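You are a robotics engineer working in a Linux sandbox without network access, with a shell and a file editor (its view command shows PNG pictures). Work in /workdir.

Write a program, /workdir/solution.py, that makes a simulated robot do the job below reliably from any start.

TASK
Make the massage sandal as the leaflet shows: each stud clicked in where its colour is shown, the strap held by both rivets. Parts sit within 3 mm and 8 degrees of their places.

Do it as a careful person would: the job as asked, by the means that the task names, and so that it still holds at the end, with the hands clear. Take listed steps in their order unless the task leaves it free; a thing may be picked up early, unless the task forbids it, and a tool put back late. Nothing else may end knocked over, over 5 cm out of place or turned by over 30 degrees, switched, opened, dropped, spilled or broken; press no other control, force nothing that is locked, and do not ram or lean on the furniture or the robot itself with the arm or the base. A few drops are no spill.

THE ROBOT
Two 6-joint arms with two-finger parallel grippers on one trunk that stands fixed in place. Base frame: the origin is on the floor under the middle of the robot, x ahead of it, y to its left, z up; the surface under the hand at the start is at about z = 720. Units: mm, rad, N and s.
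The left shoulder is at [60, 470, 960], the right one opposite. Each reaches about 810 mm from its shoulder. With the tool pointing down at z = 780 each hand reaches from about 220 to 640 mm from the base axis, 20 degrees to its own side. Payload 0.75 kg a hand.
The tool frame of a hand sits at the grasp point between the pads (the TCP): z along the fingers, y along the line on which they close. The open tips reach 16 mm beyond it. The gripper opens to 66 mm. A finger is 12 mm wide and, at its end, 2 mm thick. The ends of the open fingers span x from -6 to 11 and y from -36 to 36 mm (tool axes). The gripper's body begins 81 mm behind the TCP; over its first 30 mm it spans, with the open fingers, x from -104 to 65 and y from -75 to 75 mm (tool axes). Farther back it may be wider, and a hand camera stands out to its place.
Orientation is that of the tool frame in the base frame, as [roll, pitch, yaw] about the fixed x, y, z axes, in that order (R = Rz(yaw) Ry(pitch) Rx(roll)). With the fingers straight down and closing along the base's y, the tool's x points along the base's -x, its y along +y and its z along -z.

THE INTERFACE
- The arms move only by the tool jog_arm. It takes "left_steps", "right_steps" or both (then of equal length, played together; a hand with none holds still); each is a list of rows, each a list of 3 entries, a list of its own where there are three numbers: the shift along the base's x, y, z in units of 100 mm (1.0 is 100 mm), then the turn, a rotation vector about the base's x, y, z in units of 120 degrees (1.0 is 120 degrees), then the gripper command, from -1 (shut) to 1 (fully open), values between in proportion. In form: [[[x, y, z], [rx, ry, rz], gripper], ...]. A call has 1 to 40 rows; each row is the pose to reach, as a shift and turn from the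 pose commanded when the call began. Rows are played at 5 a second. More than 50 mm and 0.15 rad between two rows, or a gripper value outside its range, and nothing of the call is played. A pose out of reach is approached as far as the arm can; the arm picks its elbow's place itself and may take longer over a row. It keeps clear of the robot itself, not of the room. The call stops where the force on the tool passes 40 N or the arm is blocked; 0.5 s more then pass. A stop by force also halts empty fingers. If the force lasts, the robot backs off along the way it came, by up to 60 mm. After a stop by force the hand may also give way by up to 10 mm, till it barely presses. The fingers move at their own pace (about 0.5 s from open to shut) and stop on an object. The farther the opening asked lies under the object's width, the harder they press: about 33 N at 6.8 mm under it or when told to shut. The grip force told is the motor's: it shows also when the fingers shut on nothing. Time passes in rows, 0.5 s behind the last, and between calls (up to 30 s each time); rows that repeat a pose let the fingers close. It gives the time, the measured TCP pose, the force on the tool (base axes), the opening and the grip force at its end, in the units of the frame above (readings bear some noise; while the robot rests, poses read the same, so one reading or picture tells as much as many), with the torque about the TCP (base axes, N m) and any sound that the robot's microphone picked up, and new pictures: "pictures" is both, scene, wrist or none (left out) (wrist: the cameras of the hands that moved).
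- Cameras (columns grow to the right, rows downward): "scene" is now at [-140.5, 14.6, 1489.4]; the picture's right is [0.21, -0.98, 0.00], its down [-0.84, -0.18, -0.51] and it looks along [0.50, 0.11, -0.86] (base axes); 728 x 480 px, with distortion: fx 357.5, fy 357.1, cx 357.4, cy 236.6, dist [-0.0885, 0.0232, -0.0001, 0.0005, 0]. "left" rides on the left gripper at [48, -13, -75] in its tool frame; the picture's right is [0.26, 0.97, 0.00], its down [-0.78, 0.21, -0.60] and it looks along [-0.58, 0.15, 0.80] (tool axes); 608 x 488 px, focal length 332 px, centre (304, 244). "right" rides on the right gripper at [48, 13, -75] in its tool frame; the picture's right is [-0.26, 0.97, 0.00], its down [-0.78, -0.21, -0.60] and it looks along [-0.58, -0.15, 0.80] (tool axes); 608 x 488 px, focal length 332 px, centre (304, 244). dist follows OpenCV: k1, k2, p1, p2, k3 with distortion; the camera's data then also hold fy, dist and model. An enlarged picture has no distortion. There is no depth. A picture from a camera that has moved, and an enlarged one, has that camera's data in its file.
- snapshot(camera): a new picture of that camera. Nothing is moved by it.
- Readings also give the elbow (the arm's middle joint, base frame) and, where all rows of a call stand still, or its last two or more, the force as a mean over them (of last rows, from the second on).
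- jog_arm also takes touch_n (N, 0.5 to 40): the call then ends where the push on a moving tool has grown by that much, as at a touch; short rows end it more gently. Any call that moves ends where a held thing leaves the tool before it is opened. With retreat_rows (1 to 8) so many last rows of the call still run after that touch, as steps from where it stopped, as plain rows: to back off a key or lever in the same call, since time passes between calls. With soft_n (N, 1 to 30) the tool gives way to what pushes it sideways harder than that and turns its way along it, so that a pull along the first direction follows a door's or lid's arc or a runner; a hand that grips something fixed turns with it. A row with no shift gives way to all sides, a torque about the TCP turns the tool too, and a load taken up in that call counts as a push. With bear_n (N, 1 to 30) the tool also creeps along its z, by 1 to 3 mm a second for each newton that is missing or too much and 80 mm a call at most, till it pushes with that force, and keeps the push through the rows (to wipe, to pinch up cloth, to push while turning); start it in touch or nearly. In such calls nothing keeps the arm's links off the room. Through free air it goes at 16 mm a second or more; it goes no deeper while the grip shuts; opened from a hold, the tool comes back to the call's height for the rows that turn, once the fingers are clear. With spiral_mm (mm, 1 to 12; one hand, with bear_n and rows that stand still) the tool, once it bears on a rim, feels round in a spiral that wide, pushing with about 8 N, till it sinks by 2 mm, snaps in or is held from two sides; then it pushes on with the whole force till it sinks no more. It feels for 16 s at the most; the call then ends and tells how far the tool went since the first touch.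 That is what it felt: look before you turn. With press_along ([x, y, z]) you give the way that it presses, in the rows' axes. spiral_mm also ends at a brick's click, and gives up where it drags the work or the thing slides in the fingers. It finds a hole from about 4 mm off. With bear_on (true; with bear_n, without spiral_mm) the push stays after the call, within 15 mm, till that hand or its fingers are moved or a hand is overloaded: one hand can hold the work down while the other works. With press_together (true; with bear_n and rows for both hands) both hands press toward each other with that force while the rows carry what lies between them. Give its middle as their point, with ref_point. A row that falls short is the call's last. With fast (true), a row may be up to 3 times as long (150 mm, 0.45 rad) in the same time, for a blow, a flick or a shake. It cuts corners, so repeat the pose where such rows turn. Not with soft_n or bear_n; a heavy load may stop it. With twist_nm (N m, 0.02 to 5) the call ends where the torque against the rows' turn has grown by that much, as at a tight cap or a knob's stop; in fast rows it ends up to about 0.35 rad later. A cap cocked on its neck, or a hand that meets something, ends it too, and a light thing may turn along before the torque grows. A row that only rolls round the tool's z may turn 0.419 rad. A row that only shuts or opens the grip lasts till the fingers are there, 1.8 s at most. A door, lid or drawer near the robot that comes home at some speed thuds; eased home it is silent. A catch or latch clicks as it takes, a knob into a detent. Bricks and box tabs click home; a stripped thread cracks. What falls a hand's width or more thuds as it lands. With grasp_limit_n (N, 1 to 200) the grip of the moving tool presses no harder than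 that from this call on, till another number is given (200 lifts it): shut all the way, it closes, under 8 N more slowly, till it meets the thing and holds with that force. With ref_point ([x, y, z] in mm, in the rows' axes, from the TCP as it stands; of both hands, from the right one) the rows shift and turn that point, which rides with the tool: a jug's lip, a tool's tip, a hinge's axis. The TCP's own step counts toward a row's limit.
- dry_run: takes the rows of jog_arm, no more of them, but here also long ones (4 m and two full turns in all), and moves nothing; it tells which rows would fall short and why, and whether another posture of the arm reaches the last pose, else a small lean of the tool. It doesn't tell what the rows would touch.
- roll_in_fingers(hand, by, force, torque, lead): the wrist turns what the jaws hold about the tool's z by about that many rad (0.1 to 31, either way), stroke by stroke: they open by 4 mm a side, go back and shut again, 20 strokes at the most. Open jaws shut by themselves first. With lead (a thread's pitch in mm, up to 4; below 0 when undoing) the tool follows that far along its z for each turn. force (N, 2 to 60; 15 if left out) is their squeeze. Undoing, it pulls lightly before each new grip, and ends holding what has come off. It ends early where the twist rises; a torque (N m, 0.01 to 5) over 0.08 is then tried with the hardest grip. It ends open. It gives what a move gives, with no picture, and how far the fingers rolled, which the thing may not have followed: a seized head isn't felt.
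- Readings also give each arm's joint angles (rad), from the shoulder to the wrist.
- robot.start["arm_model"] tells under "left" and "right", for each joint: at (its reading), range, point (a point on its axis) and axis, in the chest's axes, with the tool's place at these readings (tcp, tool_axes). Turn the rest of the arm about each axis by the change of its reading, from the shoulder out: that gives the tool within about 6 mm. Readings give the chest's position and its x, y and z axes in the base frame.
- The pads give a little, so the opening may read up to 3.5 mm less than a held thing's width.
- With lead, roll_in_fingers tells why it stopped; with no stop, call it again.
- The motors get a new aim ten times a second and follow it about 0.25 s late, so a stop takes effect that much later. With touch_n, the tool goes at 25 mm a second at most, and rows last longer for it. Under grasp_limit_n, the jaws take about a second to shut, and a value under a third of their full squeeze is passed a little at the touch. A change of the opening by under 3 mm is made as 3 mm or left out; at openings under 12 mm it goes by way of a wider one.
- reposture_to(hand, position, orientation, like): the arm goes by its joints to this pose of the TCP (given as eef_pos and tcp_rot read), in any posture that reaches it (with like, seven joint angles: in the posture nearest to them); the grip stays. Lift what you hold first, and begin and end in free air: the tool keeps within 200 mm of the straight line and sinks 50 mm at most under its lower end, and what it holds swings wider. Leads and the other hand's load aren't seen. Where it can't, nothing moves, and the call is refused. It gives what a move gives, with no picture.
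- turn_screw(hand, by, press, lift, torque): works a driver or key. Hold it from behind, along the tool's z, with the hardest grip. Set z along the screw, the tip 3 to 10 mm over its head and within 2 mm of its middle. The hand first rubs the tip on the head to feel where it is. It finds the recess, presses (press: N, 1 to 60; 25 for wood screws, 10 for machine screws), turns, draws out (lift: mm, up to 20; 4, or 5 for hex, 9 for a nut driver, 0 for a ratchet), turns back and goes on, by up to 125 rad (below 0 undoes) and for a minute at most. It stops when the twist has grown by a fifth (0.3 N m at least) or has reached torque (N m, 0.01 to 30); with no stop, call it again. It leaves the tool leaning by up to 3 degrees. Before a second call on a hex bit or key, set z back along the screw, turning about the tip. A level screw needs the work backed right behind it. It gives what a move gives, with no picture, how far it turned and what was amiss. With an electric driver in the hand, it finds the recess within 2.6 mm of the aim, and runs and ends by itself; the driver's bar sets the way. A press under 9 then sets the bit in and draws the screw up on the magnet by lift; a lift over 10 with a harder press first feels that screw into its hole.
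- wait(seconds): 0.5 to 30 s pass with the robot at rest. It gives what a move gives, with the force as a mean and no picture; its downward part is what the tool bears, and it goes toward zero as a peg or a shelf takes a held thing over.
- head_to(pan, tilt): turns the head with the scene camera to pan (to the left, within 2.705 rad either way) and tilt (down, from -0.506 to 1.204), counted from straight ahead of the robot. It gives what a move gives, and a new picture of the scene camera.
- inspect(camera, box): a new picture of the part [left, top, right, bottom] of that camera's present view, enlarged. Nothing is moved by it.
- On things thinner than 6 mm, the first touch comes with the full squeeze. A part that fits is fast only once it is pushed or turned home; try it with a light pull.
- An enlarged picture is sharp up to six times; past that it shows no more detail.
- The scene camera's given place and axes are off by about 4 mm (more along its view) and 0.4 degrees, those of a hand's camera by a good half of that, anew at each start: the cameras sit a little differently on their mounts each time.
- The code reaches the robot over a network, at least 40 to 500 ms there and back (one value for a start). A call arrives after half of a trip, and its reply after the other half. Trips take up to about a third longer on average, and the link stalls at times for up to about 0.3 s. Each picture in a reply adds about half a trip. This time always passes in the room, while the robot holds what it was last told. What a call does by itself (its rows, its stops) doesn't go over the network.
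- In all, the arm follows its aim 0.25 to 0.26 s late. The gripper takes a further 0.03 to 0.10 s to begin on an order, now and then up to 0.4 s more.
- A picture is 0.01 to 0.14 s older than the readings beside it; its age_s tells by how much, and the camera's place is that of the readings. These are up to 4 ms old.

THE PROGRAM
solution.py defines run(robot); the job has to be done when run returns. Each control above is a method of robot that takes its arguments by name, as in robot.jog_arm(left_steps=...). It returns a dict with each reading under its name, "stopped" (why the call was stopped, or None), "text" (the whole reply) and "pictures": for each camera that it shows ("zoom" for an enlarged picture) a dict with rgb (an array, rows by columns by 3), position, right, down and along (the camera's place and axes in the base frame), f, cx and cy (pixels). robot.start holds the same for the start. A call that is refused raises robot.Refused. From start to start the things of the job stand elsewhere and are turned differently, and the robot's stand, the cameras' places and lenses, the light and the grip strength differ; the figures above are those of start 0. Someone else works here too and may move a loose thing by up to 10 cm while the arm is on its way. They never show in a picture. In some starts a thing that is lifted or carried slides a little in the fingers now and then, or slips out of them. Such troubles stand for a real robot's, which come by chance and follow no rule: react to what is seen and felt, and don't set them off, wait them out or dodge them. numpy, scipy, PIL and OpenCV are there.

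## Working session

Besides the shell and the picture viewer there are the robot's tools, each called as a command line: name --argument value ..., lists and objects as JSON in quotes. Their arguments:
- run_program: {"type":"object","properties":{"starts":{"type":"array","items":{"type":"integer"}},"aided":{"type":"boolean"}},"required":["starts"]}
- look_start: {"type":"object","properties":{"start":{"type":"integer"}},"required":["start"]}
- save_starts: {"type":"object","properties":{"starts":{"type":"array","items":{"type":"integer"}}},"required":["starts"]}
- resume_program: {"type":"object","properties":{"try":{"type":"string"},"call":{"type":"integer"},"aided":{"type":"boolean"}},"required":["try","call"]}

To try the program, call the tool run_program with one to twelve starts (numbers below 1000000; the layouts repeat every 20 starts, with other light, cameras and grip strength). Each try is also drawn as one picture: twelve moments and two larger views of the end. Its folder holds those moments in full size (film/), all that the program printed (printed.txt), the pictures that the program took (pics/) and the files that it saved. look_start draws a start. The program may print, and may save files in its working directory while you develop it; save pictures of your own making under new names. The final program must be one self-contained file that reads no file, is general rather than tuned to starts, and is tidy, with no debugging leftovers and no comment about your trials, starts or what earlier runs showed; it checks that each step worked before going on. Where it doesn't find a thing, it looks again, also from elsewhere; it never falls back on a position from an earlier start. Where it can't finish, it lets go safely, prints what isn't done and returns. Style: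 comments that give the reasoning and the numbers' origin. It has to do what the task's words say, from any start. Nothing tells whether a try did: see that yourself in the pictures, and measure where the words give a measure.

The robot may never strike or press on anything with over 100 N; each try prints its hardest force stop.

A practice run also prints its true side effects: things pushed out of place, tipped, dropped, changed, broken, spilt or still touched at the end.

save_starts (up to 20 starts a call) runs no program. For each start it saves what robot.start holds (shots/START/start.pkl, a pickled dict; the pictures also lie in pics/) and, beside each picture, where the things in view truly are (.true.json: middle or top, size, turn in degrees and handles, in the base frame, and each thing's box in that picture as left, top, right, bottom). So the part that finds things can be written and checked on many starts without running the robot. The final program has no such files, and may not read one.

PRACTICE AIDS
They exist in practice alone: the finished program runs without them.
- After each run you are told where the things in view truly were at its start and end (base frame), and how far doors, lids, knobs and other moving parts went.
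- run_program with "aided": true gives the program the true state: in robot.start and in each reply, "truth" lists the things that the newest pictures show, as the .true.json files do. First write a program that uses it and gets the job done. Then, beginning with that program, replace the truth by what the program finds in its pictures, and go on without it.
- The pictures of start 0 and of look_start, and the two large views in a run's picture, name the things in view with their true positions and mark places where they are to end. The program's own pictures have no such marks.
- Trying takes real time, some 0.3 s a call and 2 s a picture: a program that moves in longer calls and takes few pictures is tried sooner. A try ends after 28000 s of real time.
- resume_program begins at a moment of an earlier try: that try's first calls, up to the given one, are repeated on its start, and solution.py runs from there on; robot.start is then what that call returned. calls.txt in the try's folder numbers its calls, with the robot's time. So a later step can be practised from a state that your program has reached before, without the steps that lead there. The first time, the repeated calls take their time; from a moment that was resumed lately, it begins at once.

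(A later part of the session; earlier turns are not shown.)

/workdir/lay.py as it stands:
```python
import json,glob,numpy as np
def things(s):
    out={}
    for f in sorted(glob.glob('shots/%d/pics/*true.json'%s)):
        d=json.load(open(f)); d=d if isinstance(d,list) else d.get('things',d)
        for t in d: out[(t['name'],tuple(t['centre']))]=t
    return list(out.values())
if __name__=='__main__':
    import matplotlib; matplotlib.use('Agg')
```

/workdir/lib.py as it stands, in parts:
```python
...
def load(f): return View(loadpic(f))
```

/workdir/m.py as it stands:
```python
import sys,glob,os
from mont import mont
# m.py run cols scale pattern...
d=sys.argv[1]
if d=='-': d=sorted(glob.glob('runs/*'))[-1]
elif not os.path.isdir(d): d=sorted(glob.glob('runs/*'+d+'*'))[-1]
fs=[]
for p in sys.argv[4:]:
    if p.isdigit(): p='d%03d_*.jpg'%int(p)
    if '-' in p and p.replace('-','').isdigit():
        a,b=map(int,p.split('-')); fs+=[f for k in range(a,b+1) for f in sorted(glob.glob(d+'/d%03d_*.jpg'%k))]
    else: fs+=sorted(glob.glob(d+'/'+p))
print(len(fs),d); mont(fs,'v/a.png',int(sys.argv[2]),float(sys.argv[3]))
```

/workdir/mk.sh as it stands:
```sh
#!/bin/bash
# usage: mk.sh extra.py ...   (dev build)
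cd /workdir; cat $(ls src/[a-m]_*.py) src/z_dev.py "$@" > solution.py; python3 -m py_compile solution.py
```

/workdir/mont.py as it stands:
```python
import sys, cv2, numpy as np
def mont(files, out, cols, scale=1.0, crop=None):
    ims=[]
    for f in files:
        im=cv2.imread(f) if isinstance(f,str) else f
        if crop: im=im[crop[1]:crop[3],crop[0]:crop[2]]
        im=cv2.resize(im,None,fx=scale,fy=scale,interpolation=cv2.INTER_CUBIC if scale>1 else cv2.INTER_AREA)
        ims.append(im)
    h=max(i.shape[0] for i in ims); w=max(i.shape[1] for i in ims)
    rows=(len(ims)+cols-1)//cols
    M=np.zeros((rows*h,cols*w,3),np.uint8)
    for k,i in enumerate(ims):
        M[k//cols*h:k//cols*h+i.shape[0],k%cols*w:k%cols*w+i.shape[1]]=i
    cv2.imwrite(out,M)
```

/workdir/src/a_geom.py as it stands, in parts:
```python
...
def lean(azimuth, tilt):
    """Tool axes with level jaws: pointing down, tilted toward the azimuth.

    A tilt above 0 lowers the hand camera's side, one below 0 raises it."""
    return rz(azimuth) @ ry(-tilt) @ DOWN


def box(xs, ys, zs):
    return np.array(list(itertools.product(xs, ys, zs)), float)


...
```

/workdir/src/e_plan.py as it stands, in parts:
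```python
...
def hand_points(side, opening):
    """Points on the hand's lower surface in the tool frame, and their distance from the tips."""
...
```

View /workdir/v/b.png

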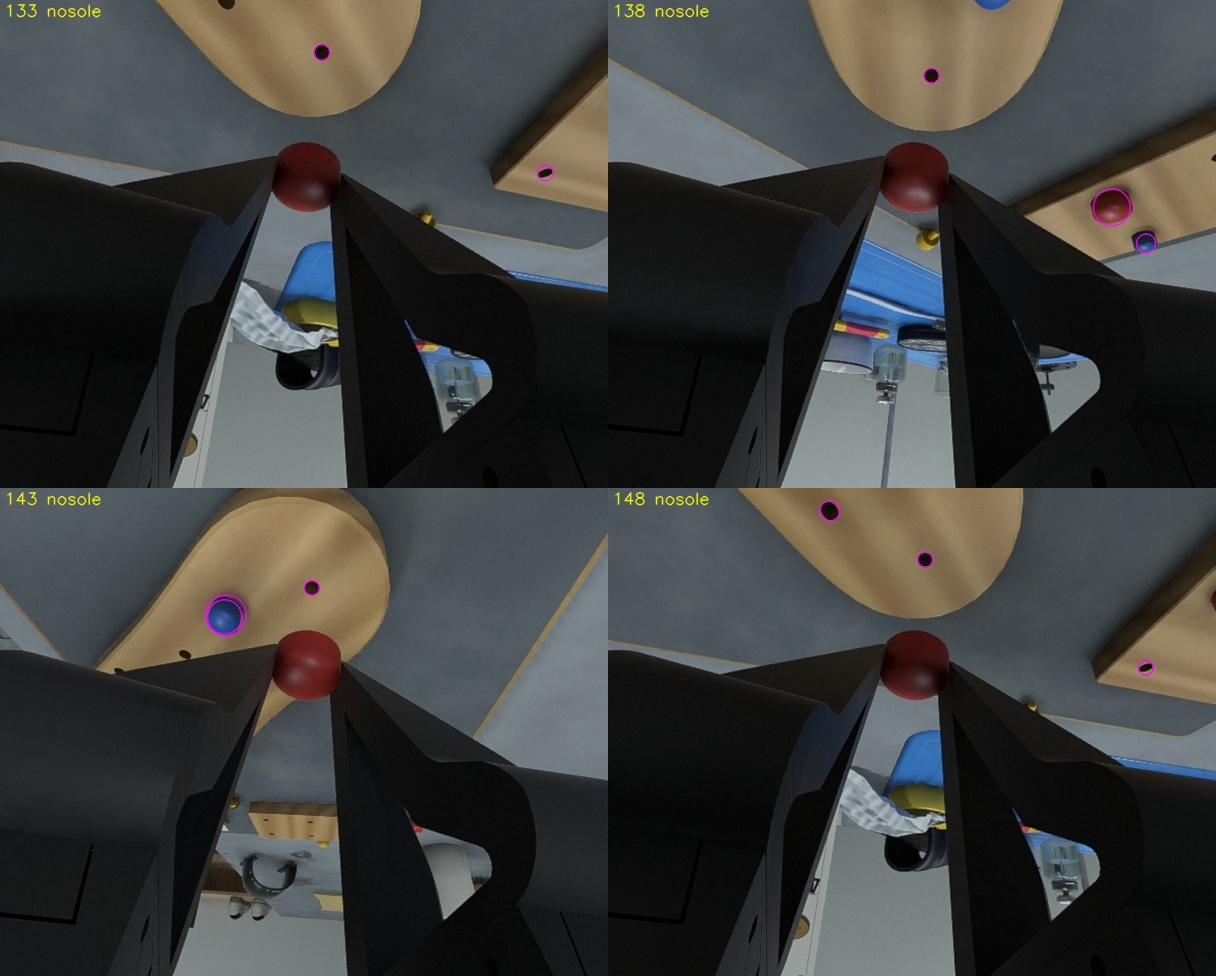

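View /workdir/v/a.png

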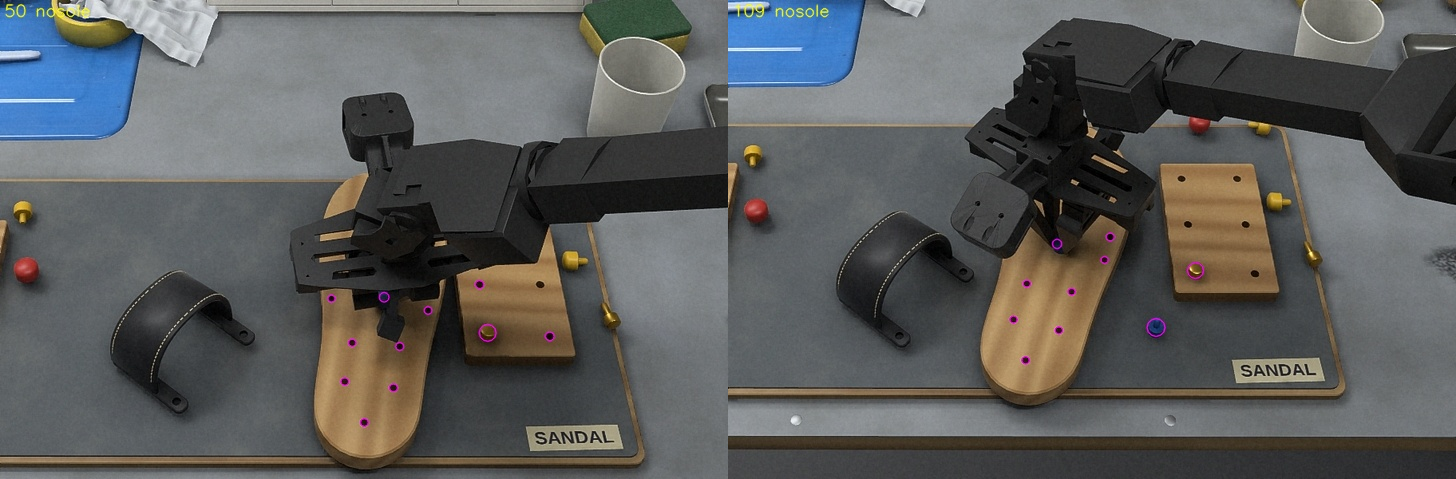

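```bash
cd /workdir; sed -n '330,500p' src/b_vision.py
```

```text
    """How a stud can rest: on its stem, on its dome, on its side, or propped on stem or dome."""
    return [-UP, UP] + [heading(a) * np.cos(slope) + UP * np.sin(slope)
                        for slope, count in ((0, 24), (-0.6, 12), (0.42, 12))
                        for a in np.linspace(0, 2 * np.pi, count, endpoint=False)]


# ---------------------------------------------------------------- marks on the sole
COLOURS = ('dark', 'red', 'yellow', 'blue')


def find_holes(view, widest):
    """Dark spots with wood all round: column, row and half length in pixels."""
    red = cv2.GaussianBlur(view.rgb[..., 0], (0, 0), 0.6)
    lit = cv2.morphologyEx(red, cv2.MORPH_CLOSE, np.ones((widest, widest), np.uint8))
    wood = view.mask('wood')
    count, labels, stats, _ = cv2.connectedComponentsWithStats((red < 0.55 * lit).astype(np.uint8))
    for k in range(1, count):
        x, y, w, h, area = stats[k]
        if area < 6 or area > widest ** 2 or min(x, y) < 4 or np.any([x + w, y + h] > view.size - 4):
            continue
        part = np.s_[y - 4:y + h + 4, x - 4:x + w + 4]
        core = (labels[part] == k).astype(np.uint8)
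        near = cv2.dilate(core, np.ones((5, 5))) > 0
        ring = (cv2.dilate(core, np.ones((9, 9))) > 0) & ~near
        if wood[part][ring].mean() < 0.85:
            continue
        light, dark = 0.85 * np.median(red[part][ring]), 1.25 * np.median(red[part][core > 0])
        weight = (np.clip((light - red[part]) / max(light - dark, 5), 0, 1) * near).ravel()
        pixels = np.mgrid[part][::-1].reshape(2, -1)
        if weight.sum() < 5:
            continue
        short, long = 2 * np.sqrt(np.abs(np.linalg.eigvalsh(np.cov(pixels, aweights=weight, bias=True))))
        if weight.sum() > 0.75 * np.pi * short * long or short < 2:       # an ellipse is full
            yield (*np.average(pixels, 1, weight), long)


def find_spots(view, widest, hidden=()):
    """Holes and whole stud heads: column, row, radius and colour's number, largest first."""
    spots = [(*spot, 0) for spot in find_holes(view, widest)]
    covers = [Hull(view, points) for points in hidden]
    for number in (1, 2, 3):
        for rim in view.rims(COLOURS[number], 3):
            m = cv2.moments(rim)
            if (m['m00'] > max(50, 0.88 * cv2.contourArea(cv2.convexHull(rim))) and view.inside(rim, 2).all()
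                    and all((cover.outside(rim) < 0).mean() < 0.15 for cover in covers)):
                spots.append((m['m10'] / m['m00'], m['m01'] / m['m00'], np.sqrt(m['m00'] / np.pi) + 0.5, number))
    return np.array(sorted(spots, key=lambda s: -s[2])).reshape(-1, 4)


def match_spots(view, spots, marks, pose, pivot, spread):
    """The pose of a pattern of marks (rows of place, radius, colour's number), from a rough one.

    Each way to pair the largest spots with marks is followed up as a Kalman filter
    would, and the one that explains most spots wins. Returns the pose and the marks seen."""
    spread = np.asarray(spread, float)

    def predict(x):
        position, axes = shifted(pose, pivot, x)
        points = position + marks[:, :3] @ axes.T
        return np.c_[view.project(points), marks[:, 3] * view.scale(points)]

    def linear(x):
        y = predict(x)
        return y, np.stack([(predict(x + d) - y) / 0.002 for d in np.diag(spread * 0.002)], -1)

    # A head is no ball, so its patch tells its middle and size less well than a hole's does.
    noise = 0.5 + spots[:, 2:3] * np.where(spots[:, 3:] > 0, [0.08, 0.08, 0.14], [0.05, 0.05, 0.12])

    def update(x, pairs):
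        s, m = np.array(pairs).T
        for _ in range(3):
            y, jacobian = linear(x)
            j = (jacobian[m] / noise[s, :, None]).reshape(-1, 6)
            r = ((spots[s, :3] - y[m]) / noise[s]).ravel()
            covariance = np.linalg.inv(j.T @ j + np.eye(6))
            step = covariance @ (j.T @ r - x / spread)
            x = x + step * spread
            if norm(step) < 0.05:
                break
        return x, covariance, y + jacobian @ step, jacobian, norm(r - j @ step) ** 2 + norm(x / spread) ** 2

    def distances(k, covariance, y, jacobian):
        s = jacobian @ covariance @ jacobian.transpose(0, 2, 1) + np.diag(noise[k] ** 2)
        d = np.einsum('hi,hij,hj->h', spots[k, :3] - y, np.linalg.pinv(s), spots[k, :3] - y)
        return np.where((marks[:, 4] == spots[k, 3]) & view.inside(y[:, :2], -400), d, np.inf)

    tracks = [(0.0, [], (np.zeros(6), np.eye(6), *linear(np.zeros(6)), 0.0))]
    for k in range(min(len(spots), 28)):
        grown = list(tracks)
        for _, pairs, state in tracks:
            d = distances(k, *state[1:4])
            for m in np.argsort(d)[:3]:
                if d[m] < 16 and m not in [p[1] for p in pairs]:
                    new = update(state[0], pairs + [(k, m)])
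                    grown.append((new[4] - 12 * (len(pairs) + 1), pairs + [(k, m)], new))
        grown.sort(key=lambda t: t[0])
        tracks = [t for t in grown[:8] if t[0] < grown[0][0] + 30]
    _, pairs, state = tracks[0]
    return shifted(pose, pivot, state[0]), [m for _, m in pairs]


# ---------------------------------------------------------------- the strap's stitches
def find_stitches(view, scale):
    """The middles of small cream-coloured ridges."""
    light = cv2.GaussianBlur(view.rgb[..., :2].mean(2), (0, 0), 0.6) + 10
    kernel = cv2.getStructuringElement(cv2.MORPH_ELLIPSE, (2 * int(1.1 * scale) + 3,) * 2)
    ridge = np.log(light / cv2.morphologyEx(light, cv2.MORPH_OPEN, kernel))
    mask = (ridge > 0.2) & (ridge > 0.62 * cv2.dilate(ridge, kernel))
    _, labels, stats, middles = cv2.connectedComponentsWithStats(mask.astype(np.uint8))
    warm = np.bincount(labels.ravel(), (view.rgb[..., 0] - view.rgb[..., 2]).ravel()) > 0
    return middles[warm & (stats[:, 4] > 0.2 * scale ** 2) & (stats[:, 4] < 8 * scale ** 2)]


def match_stitches(view, pose, spread, hidden):
    """The strap's pose from a rough one, and by how much the stitches found outweigh those missed.

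    It first lays the seams over the stitches. A fit that is some stitches off along
    the seams looks nearly as good, so these are all tried."""
    spread, pivot = np.asarray(spread, float), pose[0] + pose[1] @ STRAP_MIDDLE
    scale, covers = view.scale(pivot), [Hull(view, points) for points in hidden]
    spots, marks = find_stitches(view, scale), STITCHES.reshape(-1, 3)
    along = np.gradient(STITCHES, axis=1).reshape(-1, 3)
    outward = np.cross(along, (1, 0, -SLOPE))
    if len(spots) < 8:
        return pose, 0

    def project(x, points=marks):
        position, axes = shifted(pose, pivot, x)
        return view.project(position + points @ axes.T)

    def distances(x):
        """From each spot to each stitch that should show, in mm; and these stitches' numbers."""
        (position, axes), pixels = shifted(pose, pivot, x), project(x)
        sight = (view.origin - position) @ axes - marks
        clear = ((sight * outward).sum(1) > 0.3 * norm(sight) * norm(outward)) & view.inside(pixels, 4)
        for cover in covers:
            clear &= cover.outside(pixels) > 2 * scale
        return norm(spots[:, None] - pixels[clear]) / scale, np.flatnonzero(clear)

    def fit(x, reach, slide=None):
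        d, numbers = distances(x)
        near = d.min(1, initial=np.inf) < reach
        if near.sum() < 8:
            return x
        found, numbers = spots[near], numbers[d.argmin(1)[near]]
        if slide is None:
            across = (project(x, marks + along) - project(x))[numbers, ::-1] * [1, -1]
            across /= norm(across)[:, None] * reach * scale / 4
            return solve(lambda x: ((project(x)[numbers] - found) * across).sum(1), x, spread, 4)[0]
        numbers = numbers // 40 * 40 + np.clip(numbers % 40 + slide, 0, 39)
        return solve(lambda x: (project(x)[numbers] - found).ravel() / (0.12 * scale), x, spread, 6)[0]

    def score(x):
        misses = distances(x)[0].min(0)
        return (1.5 * np.exp(-0.5 * (misses / 0.3) ** 2) - 0.5).sum()

    # Every pair of a spot and a stitch votes for a shift of the picture.
    votes = (spots[:, None] - project(np.zeros(6))[distances(np.zeros(6))[1]]).reshape(-1, 2) / scale
    reach = int(3.5 * spread[:3].max())
    tally = np.histogram2d(*votes.T, 2 * reach + 1, [(-reach - 0.5, reach + 0.5)] * 2)[0]
    shift = np.array(np.unravel_index(cv2.GaussianBlur(tally, (0, 0), 1.5).argmax(), tally.shape)) - reach
    x = np.r_[view.axes[:, :2] @ shift @ pose[1], 0, 0, 0]
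    for reach in (6, 4, 2.5, 2):
        x = fit(x, reach)
    x = max((fit(fit(fit(x, 2, slide), 1.2, 0), 0.7, 0) for slide in range(-4, 5)), key=score)
    view.traced = {**getattr(view, 'traced', {}), 1: (project(x)[distances(x)[1]], distances(x)[0].min(0) < 0.4)}  #DEV
    return shifted(pose, pivot, x), score(x)
```

```bash
cd /workdir; ls runs/023_start24/pics | tail -8; python3 - <<'EOF'
import glob
from mont import mont
fs=sorted(glob.glob('runs/023_start24/pics/*.png'),key=lambda f:int(f.split('/')[-1].split('_')[0]))
a=[fs[-5],fs[-1]]+sorted(glob.glob('runs/023_start22/d*strap*'))[1:5]
print(a); mont(a,'v/a.png',2,1)
EOF
awk '/step at call 74/,/step at call 131/' runs/023_start22/log.txt | grep -i "strap" | cut -c1-170; awk '/step at call 71/,/step at call 106/' runs/023_start1/log.txt | grep -i "strap" | cut -c1-170
```

```text
994_zoom.json
994_zoom.png
995_zoom.json
995_zoom.png
996_zoom.json
996_zoom.png
999_zoom.json
999_zoom.png
['runs/023_start24/pics/1035_zoom.png', 'runs/023_start24/pics/1039_zoom.png', 'runs/023_start22/d029_strap.jpg', 'runs/023_start22/d033_strap.jpg', 'runs/023_start22/d034_strap.jpg', 'runs/023_start22/d038_strap.jpg']
   strap fits [(1372, 300), (1264, 120)] [np.float64(0.3870967741935484), np.float64(0.4)]
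strap [313.2, 30.8, 761.3] [-0.5, 6.7, 123.0] ([308.0, 48.0, 763.0], -58.0, 0)
    d29 strap
tow? ('strap',) [(7.8, 'left', 1)]
PICK STRAP left 3.13 [-0.2, 0.1, -0.98]
    d33 strap 26
    strap 25.57 [-2.5, 10.3, -0.7] [-3.8, 11.8, 175.9]
FAILED the strap stands the other way round
   strap fits [(1371, 300), (1264, 120)] [np.float64(0.3709677419354839), np.float64(0.41472868217054265)]
strap [313.1, 30.8, 761.3] [-1.0, 5.3, 123.3] ([308.0, 48.0, 763.0], -58.0, 0)
    d34 strap
tow? ('strap',) [(7.8, 'left', 1)]
PICK STRAP left 3.51 [-0.2, 0.1, -0.98]
    d38 strap 30
    strap 30.02 [-1.0, 6.6, -0.2] [-3.7, 9.6, 175.7]
FAILED the strap stands the other way round
   strap fits [(1371, 300), (1264, 120)] [np.float64(0.3488372093023256), np.float64(0.42913385826771655)]
strap [313.2, 30.9, 761.3] [-0.8, 6.1, 123.1] ([308.0, 48.0, 763.0], -58.0, 0)
    d39 strap
tow? ('strap',) [(7.8, 'left', 1)]
PICK STRAP left 3.53 [-0.2, 0.1, -0.98]
    d43 strap 25
    strap 24.61 [-0.6, 3.6, -0.5] [-4.0, 10.5, 175.8]
FAILED the strap stands the other way round
   strap fits [(1369, 300), (1263, 120)] [np.float64(0.6463022508038585), np.float64(0.42023346303501946)]
strap [303.4, 47.2, 761.1] [-2.0, 2.2, -58.2] ([308.0, 48.0, 763.0], -58.0, 0)
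    d44 strap
tow? ('strap',) [(7.7, 'left', 1)]
PICK STRAP left 3.58 [-0.2, -0.1, -0.98]
    d48 strap 31
    strap 31.13 [6.6, -3.8, -0.4] [5.8, -1.3, -1.6]
    d49 strap 29
    strap 28.83 [-1.06, -1.23, 0.87] [0.09, -0.07, -0.2]
    d50 strap 31
    strap 30.86 [-0.75, -0.33, -0.46] [0.08, -0.15, -0.01]
    d51 strap 31
    strap 31.43 [-0.06, 0.27, 1.11] [0.04, -0.65, -0.1]
   strap fits [(1265, 340), (1217, 160)] [np.float64(0.4623955431754875), np.float64(0.11587982832618025)]
strap [342.6, 53.7, 761.3] [2.1, 3.0, -17.6] ([339.0, 54.0, 763.0], -18.0, 0)
    d28 strap
tow? ('strap',) [(10.7, 'right', 9)]
PICK STRAP left 3.34 [-0.2, -0.1, -0.98]
    d32 strap -10
    strap -10.37 [10.6, -34.6, -11.1] [3.9, -33.3, 172.3]
FAILED the strap is not where it was
   strap fits [(1237, 340), (1209, 160)] [np.float64(0.496875), np.float64(0.08296943231441048)]
strap [339.3, -13.8, 761.3] [2.5, 2.6, -17.3] ([336.0, -14.0, 763.0], -18.0, 0)
    d33 strap
tow? ('strap',) [(10.7, 'right', 9)]
PICK STRAP right 3.1 [-0.2, 0.1, -0.98]
    d37 strap 12
    strap 11.96 [-1.0, -5.4, 1.3] [-3.8, -2.4, -1.2]
    d38 strap 19
    strap 19.08 [0.98, 0.8, 0.3] [0.32, -0.24, -0.26]
    d39 strap 21
    strap 21.02 [0.47, 0.53, 0.16] [0.01, 0.19, 0.03]
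    d40 strap 24
    strap 24.41 [-0.18, 0.31, -0.02] [0.05, -0.52, 0.08]
```

View /workdir/v/a.png

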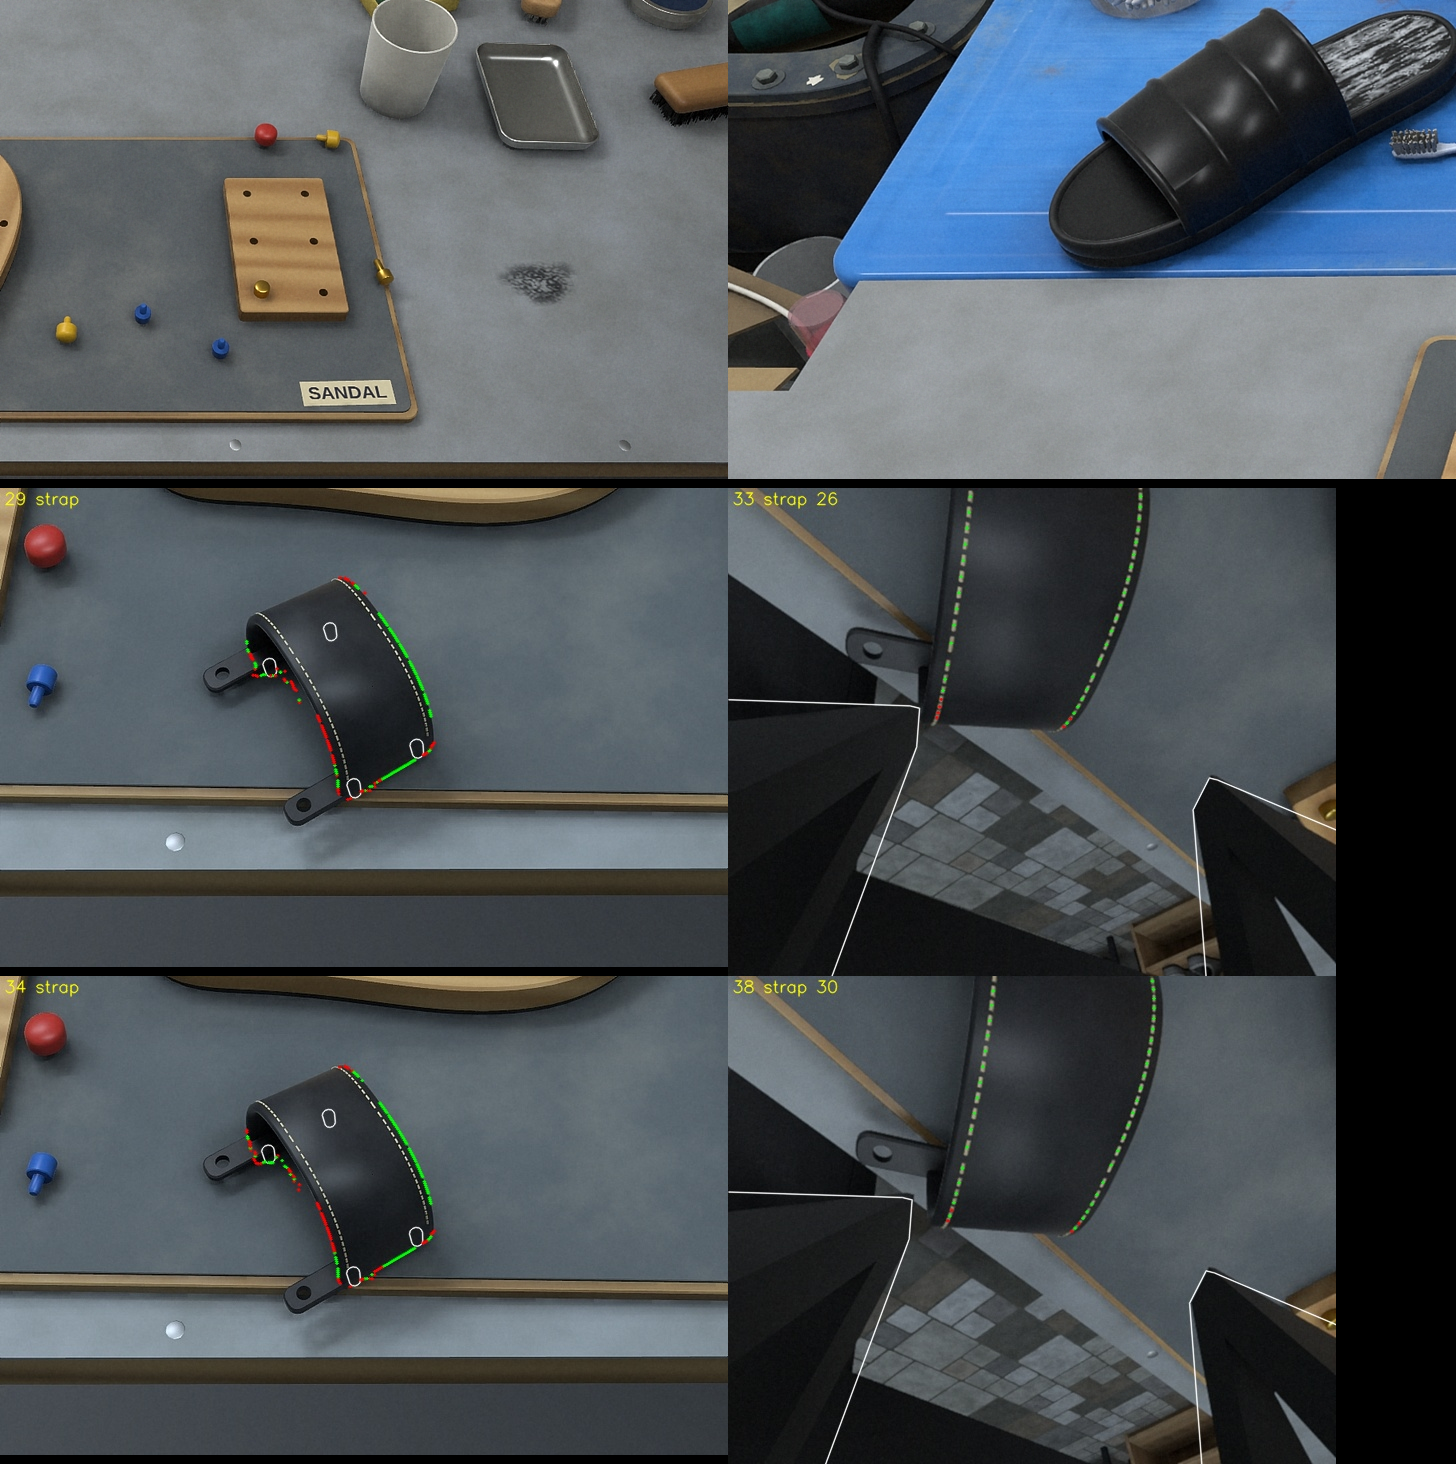

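```bash
cd /workdir; python3 - <<'EOF'
import glob
from mont import mont
fs=sorted(glob.glob('runs/023_start24/pics/*.png'),key=lambda f:int(f.split('/')[-1].split('_')[0]))
print(fs[-8:])
a=[fs[-6],fs[-4]]+sorted(glob.glob('runs/023_start1/d*strap*'))[2:3]+sorted(glob.glob('runs/023_start1/d*strap*'))[4:5]
print(a); mont(a,'v/a.png',2,1)
EOF
sed -n '/step at call 5 /,/step at call 57/p' runs/023_start24/log.txt | grep -v "    d[0-9]* \(tile\|strap\|exam\)" | grep -v arrived | cut -c1-190
```

```text
['runs/023_start24/pics/1032_zoom.png', 'runs/023_start24/pics/1033_zoom.png', 'runs/023_start24/pics/1034_zoom.png', 'runs/023_start24/pics/1035_zoom.png', 'runs/023_start24/pics/1036_zoom.png', 'runs/023_start24/pics/1037_zoom.png', 'runs/023_start24/pics/1038_zoom.png', 'runs/023_start24/pics/1039_zoom.png']
['runs/023_start24/pics/1034_zoom.png', 'runs/023_start24/pics/1036_zoom.png', 'runs/023_start1/d032_strap.jpg', 'runs/023_start1/d037_strap.jpg']
--- step at call 5 t 11.2 cpu 0.58
board 10 [412.0, 52.3, 0.0] -0.12
sole 0.9 16 22 [461.7, -64.3, 754.0] [0.0, -0.1, -7.0] ([458.0, -64.0, 742.0], -7.0, 0)
   strap fits [(1408, 50), (1209, 230)] [np.float64(0.4415204678362573), np.float64(0.40559440559440557)]
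   dark 0.73 100.67
strap [362.8, 84.2, 761.4] [-1.9, 3.7, 51.4] ([362.0, 80.0, 763.0], 51.0, 0)
parts [('re', 544, -184, 739), ('re', 440, 220, 738), ('re', 509, 352, 739), ('bl', 328, 271, 739), ('bl', 446, 366, 739), ('bl', 418, -157, 754), ('ye', 448, -241, 739), ('ye', 504, 234, 73
examine brass 0.59 [399.2, -259.0, 736.2] [0.96, 0.29, 0.0] 730.0 seen-off [3.5, 1.3, -14.6] ([396.0, -262.0, 736.0], 14.0, 90)
examine yellow 0.36 [538.3, -237.1, 738.0] [0.12, 0.99, -0.0] 730.0 seen-off [5.2, -2.9, -7.0] ([536.0, -242.0, 738.0], -96.0, 90)
examine yellow 0.5 [449.0, -247.1, 738.0] [0.0, -1.0, 0.0] 730.0 seen-off [4.6, -0.5, -6.4] ([447.0, -245.0, 738.0], 84.0, 90)
examine red 0.47 [539.3, -183.0, 739.0] [-0.0, -0.0, -1.0] 730.0 seen-off [5.1, -0.3, -3.0] ([539.0, -185.0, 741.0], 83.0, 0)
examine blue 0.43 [421.8, -158.1, 745.0] [-0.0, -0.0, -1.0] 745.0 seen-off [4.4, 1.3, -10.2] ([420.0, -160.0, 746.0], -90.0, 0)
examine yellow 1.49 [370.9, -157.7, 745.0] [-0.0, -0.0, -1.0] 745.0 seen-off [4.6, 1.8, -18.3] ([447.0, -245.0, 738.0], 84.0, 90)
examine red 0.27 [436.6, 219.2, 739.0] [-0.0, -0.0, -1.0] 730.0 seen-off [0.37, 0.31, -0.85] ([435.0, 217.0, 741.0], -10.0, 0)
examine yellow 0.41 [499.9, 234.0, 738.0] [-0.99, -0.1, -0.0] 730.0 seen-off [-1.5, 1.2, -3.7] ([500.0, 232.0, 738.0], 6.0, 90)
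examine blue 0.38 [333.7, 275.6, 736.5] [0.82, 0.57, 0.0] 730.0 seen-off [-2.7, -0.1, -4.2] ([329.0, 271.0, 736.0], 29.0, 90)
examine red 0.21 [504.8, 349.7, 739.0] [-0.0, -0.0, -1.0] 730.0 seen-off [-2.41, 1.67, -2.19] ([503.0, 348.0, 741.0], -32.0, 0)
examine yellow 0.52 [346.0, 359.3, 738.0] [-0.66, -0.75, -0.0] 730.0 seen-off [-2.0, 2.9, -3.8] ([346.0, 359.0, 738.0], 49.0, 90)
examine blue 0.48 [452.9, 370.2, 736.5] [0.81, 0.59, -0.0] 730.0 seen-off [-4.9, -0.1, -4.8] ([448.0, 366.0, 736.0], 30.0, 90)
options [('re', 2.3), ('re', 3.6), ('re', 3.6), ('bl', 5.4), ('bl', inf), ('bl', 2.3), ('ye', inf), ('ye', inf), ('ye', 4.3), ('ye', inf), ('ye', 1.7)]
PICK right yellow [370.9, -157.7, 745.0] [-0.0, -0.0, -1.0] tool [-0.25, 0.43, -0.87] angle 30.0 width 16 29
    d17 part
    part [-5.2, 15.7, -34.1] [0.05, 0.12, -0.99] [98.0, 0.0] [73.0, 0.0]
FAILED it is not where it was
--- step at call 43 t 83.3 cpu 5.47
board 10 [412.0, 52.2, 0.0] -0.11
sole 0.9 16 22 [461.6, -64.2, 754.0] [0.0, -0.1, -7.0] ([458.0, -64.0, 742.0], -7.0, 0)
   strap fits [(1406, 50), (1206, 230)] [np.float64(0.4588235294117647), np.float64(0.3593220338983051)]
   dark 0.73 100.41
strap [362.6, 84.2, 761.4] [-2.1, 3.8, 51.5] ([362.0, 80.0, 763.0], 51.0, 0)
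parts [('re', 539, -182, 744), ('re', 436, 219, 744), ('re', 504, 349, 744), ('bl', 329, 272, 736), ('bl', 448, 367, 736), ('bl', 421, -158, 750), ('ye', 449, -241, 738), ('ye', 349, 363, 73
examine brass 0.46 [371.6, -157.9, 745.0] [-0.0, -0.0, -1.0] 745.0 seen-off [4.0, 11.3, -10.9] ([370.0, -160.0, 743.0], -90.0, 0)
options [('re', 2.8), ('re', 4.3), ('re', 4.2), ('bl', 6.6), ('bl', 10.9), ('bl', 2.5), ('ye', 8.0), ('ye', 4.9), ('ye', 10.2), ('ye', 10.3)]
PICK right blue [421.8, -158.1, 745.0] [-0.0, -0.0, -1.0] tool [0.35, -0.35, -0.87] angle 30.0 width 13.0 26.0
FAILED a blue part is not where it was
--- step at call 57 t 114.6 cpu 11.87
```

View /workdir/v/a.png

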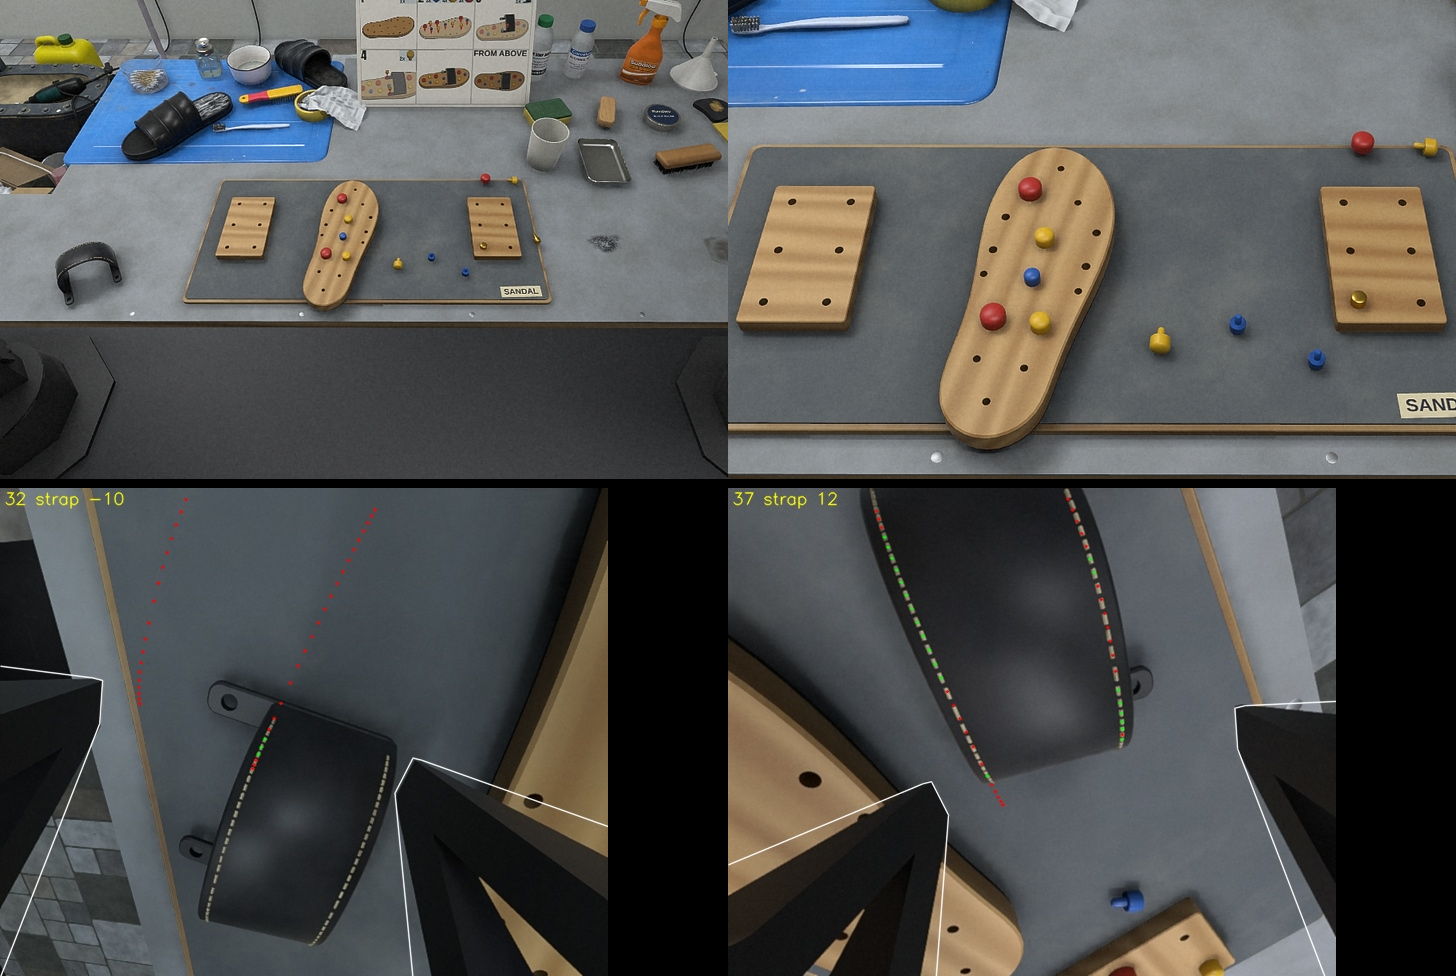

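```bash
cd /workdir; python3 m.py 023_start24 3 0.8 'd*noblob*' 'd*examine*0' 9 10 17; grep -c . runs/023_start24/log.txt; grep -h "^examine" runs/023_start*/log.txt | awk '{print $2,$3}' | sort | awk '{a[$1]=a[$1]" "$2} END{for(k in a) print k, a[k]}'; grep -v "OK" /tmp/p1.txt /tmp/p2.txt | cut -c1-700
```

```text
3 runs/023_start24
1386
red  0.21 0.23 0.26 0.27 0.27 0.29 0.38 0.47 0.54 0.55 0.73 0.74
yellow  0.21 0.3 0.31 0.31 0.36 0.41 0.41 0.41 0.41 0.42 0.43 0.44 0.45 0.45 0.46 0.46 0.46 0.47 0.47 0.5 0.52 0.53 0.54 0.54 0.54 0.64 0.76 0.8 0.95 1.49
brass  0.45 0.46 0.55 0.55 0.56 0.56 0.56 0.57 0.59 0.59 0.6
blue  0.35 0.37 0.38 0.38 0.42 0.42 0.42 0.43 0.43 0.44 0.45 0.47 0.48 0.5 0.5 0.54 0.57 0.59 0.64 0.66 0.7 0.83 0.83 0.87 0.89 1.02 1.09
/tmp/p1.txt:8 12 Rbl+20>9(0) Rstrap>aside TOW(396,-131,-125|2) Lbl+50>2(1) Lye+70>lay Rye+50>1(0) Rye+80>lay Rye+50>6(0) Lbl-90>lay Rbl+50>5(0) Lre+30>0(1) Rye+90[head r11 p10]>lay Rye+50>4(0) Lre+40>3(3) Rre-140[stem r0 p10]>lay Rre+50>7(0) FAIL no part that is still needed can be taken [('yellow', [548.0, 153.0, 738.0], [-0.9, -0.5, -0.0]), ('brass', [420.0, -260.0, 745.0], [-0.0, -0.0, -1.0]), ('brass', [367.0, -350.0, 736.0], [-0.6, -0.8, -0.0])] 41s
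/tmp/p2.txt:11 11 Rye+20>4(0) TOW(391,-65,-4|2) Lye+50>1(0) Rbl+20>9(0) Rre-60>lay Rre+50>7(0) Lbl+90>lay Rbl+50>5(0) Rye-110[stem r0 p10]>lay Rye+50>8(0) Lre+20>3(0) Lbl+20>2(0) Rre-130>lay Rre+50>0(0) Lye+39[end r0 p10]>lay Rye+50>6(0) Rstrap>sole Rbr+30>11(0) FAIL no part that is still needed can be taken [] 39s
/tmp/p2.txt:15 12 Rbl+30>5(0) Rstrap>aside TOW(365,-57,-42|0) Rye+90>lay Rye+50>8(0) Rre+20>7(0) Lbl-90>lay Lbl+50>2(0) Lye-80>lay Lye+50>1(0) Lre+20>3(0) Lre-134>lay Lre+50>0(0) Lbl-90>lay Rbl+50>9(0) Lye+90[head r0 p10]>lay Rye+50>4(1) FAIL no part that is still needed can be taken [('yellow', [384.0, -339.0, 738.0], [-0.9, 0.5, -0.0]), ('brass', [340.0, -296.0, 736.0], [-1.0, -0.1, -0.0]), ('brass', [294.0, -367.0, 736.0], [-0.9, -0.5, -0.0])] 49s
/tmp/p2.txt:16 12 Rbl+30>5(0) TOW(384,-111,-27|1) Lbl+50>2(1) Rre+20>7(0) Rye+20>8(0) Rye-110>lay Rye+50>4(0) Lre+20>3(1) Lye+50>6(5) Lre-130[stem r0 p10]>lay Lre+50>0(0) Lbl+8[end r0 p10]>lay Rbl+50>9(0) Rstrap>aside FAIL no part that is still needed can be taken [('yellow', [508.0, 163.0, 738.0], [0.8, -0.7, -0.0]), ('brass', [309.0, -285.0, 736.0], [-1.0, 0.1, -0.0]), ('brass', [337.0, -308.0, 736.0], [0.5, -0.9, -0.0])] 27s
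/tmp/p2.txt:18 11 Lre+20>0(0) TOW(387,85,-16|2) Lye+50>8(0) Lbl-80>lay Lbl+50>9(0) Lbl+20>5(0) Rye+30>6(1) Lre-140>lay Lre+50>7(0) Rbl+30>2(0) Rre+30>3(1) Rye+80[head r-11 p10]>lay Rye-40>4(3) Lstrap>aside FAIL no part that is still needed can be taken [('brass', [396.0, -149.0, 736.0], [-0.9, -0.5, -0.0]), ('brass', [329.0, -202.0, 736.0], [-0.5, 0.9, -0.0])] 22s
```

View /workdir/v/a.png

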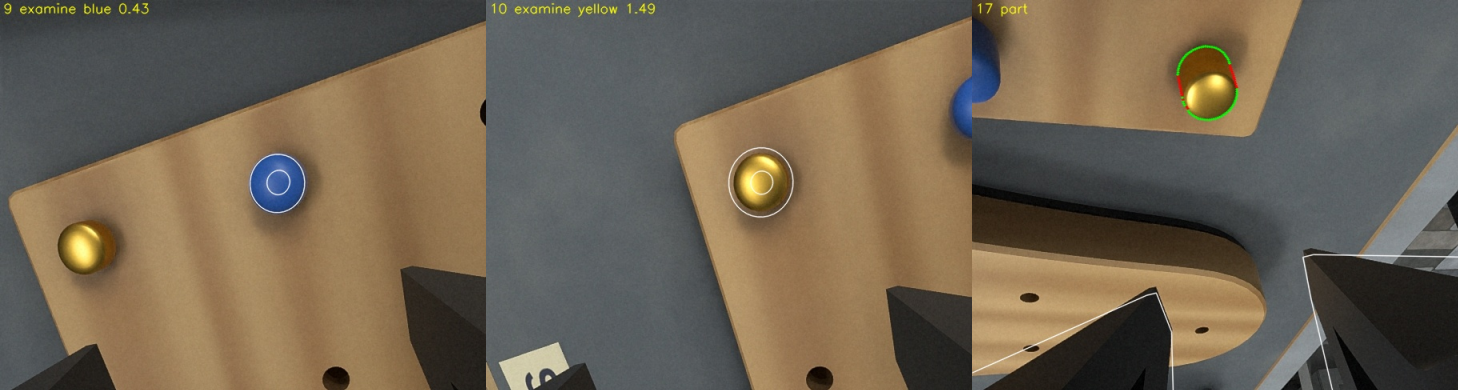

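```bash
cd /workdir; cat t_plan.py; cat lib.py; cat rs.sh; cat > t_body.py <<'EOF'
from lib import *
import pickle
o=pickle.load(open('runs/025_start1/out.pkl','rb'))
def need(A,z,pts,X0=177,Z0=830):
    p=pts@A.T; low=p[:,2]+z<Z0
    return X0-p[low,0].min() if low.any() else 0
for extra in ([], [box((-30,30),(-25,25),(-130,-160,-190))],[box((-45,0,45),(-30,0,30),(-125,-145,-165,-185,-205))]):
    pts=np.concatenate([hand_points(1,23)[0]]+extra)
    d=[(round(p[0]+r[2]-need(lean(np.radians(az),np.radians(t)),z,pts,185,842)),az,t,z) for az,t,z,r,p in o if r and 'body' in r[1]]
    d.sort(); print(d[:5],d[-14:], np.median([x[0] for x in d]))
EOF
python3 t_body.py
```

```text
# offline: the plan alone, on true layouts
import sys
from lib import *
from lay import things
import lib
class R:
    class Refused(Exception): pass
class Sim(Job):
    def __init__(s, n, seed=0):
        r=R(); r.start=pickle.load(open('shots/%d/start.pkl'%n,'rb')); super().__init__(r); s.rng=np.random.default_rng(seed); s.ev=[]
        for a in s.arms: a.lens=View(r.start['pictures'][a.name],*a.reading())
        w=s.world; T=things(n)
        g=lambda k:[t for t in T if k in t['name']]
        b=g('work board')[0]; w.board=np.r_[b['centre'][:2],0],rz(np.radians(b['yaw']+90))
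        t=g('sandal sole')[0]; A=rz(np.radians(t['yaw'])); w.sole=np.r_[t['centre'][:2],SOLE]+A@[2,-2,0],A
        t=g('sandal strap')[0]; A=rz(np.radians(t['yaw'])); w.strap=np.array(t['centre'])-A@[22.2,0,26],A
        for t in g('massage stud')+g('brass rivet'):
            kind=[k for k in SHAPES if k in t['name']][0]; sh=SHAPES[kind]; tl=np.radians(t['tilt'])
            ax=heading(np.radians(t['yaw']-90)+np.pi*s.rng.integers(2))*np.sin(tl)-UP*np.cos(tl)
            if t['tilt']<3: ax=-UP
            c=np.array(t['centre'])+ax*(sh.height-(sh.height+sh.stem)/2)
            p=Part(kind,c-ax*sh.height*.45,-UP,BOARD); p.centre,p.axis=c,ax; w.parts.append(p)
    def look(s): pass
    def pick(s,part,g):
        arm=g.arm; s.world.parts.remove(part); arm.kind=part.kind; a=hold_angle(g.axes,part.axis); arm.load=g.point,g.axes.T@axes_along(part.axis); arm.width=g.width-1.5
        tag='' if g.opening-g.width>12 else '[%s r%d p%d]'%('stem' if g.width<6 else 'end' if abs(arm.load[1][1,2])>.9 else 'head',np.degrees(np.arcsin(g.axes[2,1])),g.opening-g.width)
        s.ev.append('%s%s%+d%s'%(arm.name[0].upper(),part.kind[:2],round(np.degrees(a)),tag))
    def lay(s,arm,position,axes):
        ax=unit(axes@arm.load[1][:,2]*(1,1,0)); c=position+axes@arm.load[0]
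        s.world.parts.append(Part(arm.kind,c-ax*SHAPES[arm.kind].height*.45,-UP,BOARD).rest(ax,BOARD)); arm.kind=None; s.ev[-1]+='>lay'
    def set_in(s,arm,k,az):
        a=hold_angle(np.eye(3),arm.load[1][:,2]); c=s.planner().ground.cost(arm,s.world.on_sole(s.world.seat(k))-lean(az,a)@hold_point(a),lean(az,a),2*SHAPES[arm.kind].radius+7)
        arm.kind=None; s.world.filled.add(k); s.world.clicked.add(k); s.ev[-1]+='>%d(%.0f)'%(k,c)
    def tow(s,k,grasp,pulls):
        w=s.world; lever=complex(*HOLES[k,:2]); pin=complex(*w.on_sole(HOLES[k])[:2]); yaw=azimuth_of(w.sole[1][:,0])
        for step in np.repeat(np.array(pulls)/10,10): yaw+=(np.conj(lever*np.exp(1j*yaw))*step).imag/(75**2+abs(lever)**2); pin+=step
        c=pin-lever*np.exp(1j*yaw); w.sole=np.array([c.real,c.imag,SOLE]),rz(yaw); s.ev.append('TOW(%d,%d,%d|%.0f)'%(c.real,c.imag,np.degrees(yaw),sole_cost(w,s.arms,np.array([c]),np.array([yaw]))[0]))
    def pick_strap(s,arm,load): arm.kind='strap'; arm.load=load; s.ev.append(arm.name[0].upper()+'strap')
    def put_strap(s,arm,pose): arm.kind=None; s.world.strap=pose; s.ev[-1]+='>aside'
    def seat_strap(s,arm): arm.kind=None; s.world.strap=s.world.sole; s.world.strap_seated=True; s.ev[-1]+='>sole'
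def go(n,seed=0):
    t=time.time(); s=Sim(n,seed); np_=len(s.world.parts); end='LIMIT'
    for _ in range(32):
        try:
            if s.step(): end='OK'; break
        except Failed as e: end='FAIL %s %s'%(e,[(p.kind,np.round(p.centre).tolist(),np.round(p.axis,1).tolist()) for p in s.world.parts]); break
    print(n,np_,' '.join(s.ev),end,'%.0fs'%(time.time()-t),flush=True); return s
if __name__=='__main__':
    for n in sys.argv[2:]: go(int(n),int(sys.argv[1]))
import glob, json
from PIL import Image
exec(''.join(open(f).read() for f in sorted(glob.glob('/workdir/src/[a-m]_*.py'))))
import os
os.makedirs('/tmp/o',exist_ok=True)
exec(open('/workdir/src/z_dev.py').read().replace("'log.txt'","'/tmp/o/log.txt'").replace("'d%03d_","'/tmp/o/d%03d_"))
def mkview(rgb,f,centre,origin,axes):
    return View(dict(rgb=rgb,f=f,cx=centre[0]+.5,cy=centre[1]+.5,position=origin,right=axes[:,0],down=axes[:,1],along=axes[:,2]))
def loadpic(f):
    d=json.load(open(f.replace('.png','.json'))); d['rgb']=np.array(Image.open(f).convert('RGB')); return d
def load(f): return View(loadpic(f))
#!/bin/bash
# usage: rs.sh run call steps [extra.py]  -> dev build that resumes from that checkpoint
cd /workdir; d=$(ls -d runs/*$1* | tail -1)
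echo "RESUME = '$(base64 -w0 $d/ck$2.pkl)'
STEPS = $3" > exp/_r.py; ./mk.sh exp/_r.py $4; echo $d
[(-67, -150, -20, 775), (-57, -150, 0, 735), (-52, 0, 20, 775), (-43, 0, 0, 750), (-31, 30, 50, 800)] [(8, 90, -20, 775), (8, 90, 0, 775), (8, 90, 40, 800), (9, -60, -40, 800), (10, -120, 50, 800), (10, -90, -40, 800), (10, 90, -20, 800), (10, 90, 20, 800), (11, -120, 40, 800), (12, 90, 0, 800), (17, 30, 50, 750), (22, 0, 50, 750), (29, 30, 50, 735), (31, 0, 50, 735)] -8.0
[(-67, -150, -20, 775), (-57, -150, 0, 735), (-52, 0, 20, 775), (-43, 0, 0, 750), (-31, 30, 50, 800)] [(6, 0, 50, 750), (6, 90, -40, 800), (7, -90, -20, 775), (7, -90, 40, 800), (8, 90, -20, 775), (8, 90, 0, 775), (8, 90, 40, 800), (9, -60, -40, 800), (10, -120, 50, 800), (10, -90, -40, 800), (10, 90, -20, 800), (10, 90, 20, 800), (11, -120, 40, 800), (12, 90, 0, 800)] -8.0
[(-67, -150, -20, 775), (-57, -150, 0, 735), (-52, 0, 20, 775), (-43, 0, 0, 750), (-35, 30, 50, 735)] [(6, -90, 20, 800), (6, 90, -40, 800), (7, -90, -20, 775), (7, -90, 40, 800), (8, 90, -20, 775), (8, 90, 0, 775), (8, 90, 40, 800), (9, -60, -40, 800), (10, -120, 50, 800), (10, -90, -40, 800), (10, 90, -20, 800), (10, 90, 20, 800), (11, -120, 40, 800), (12, 90, 0, 800)] -8.0
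```

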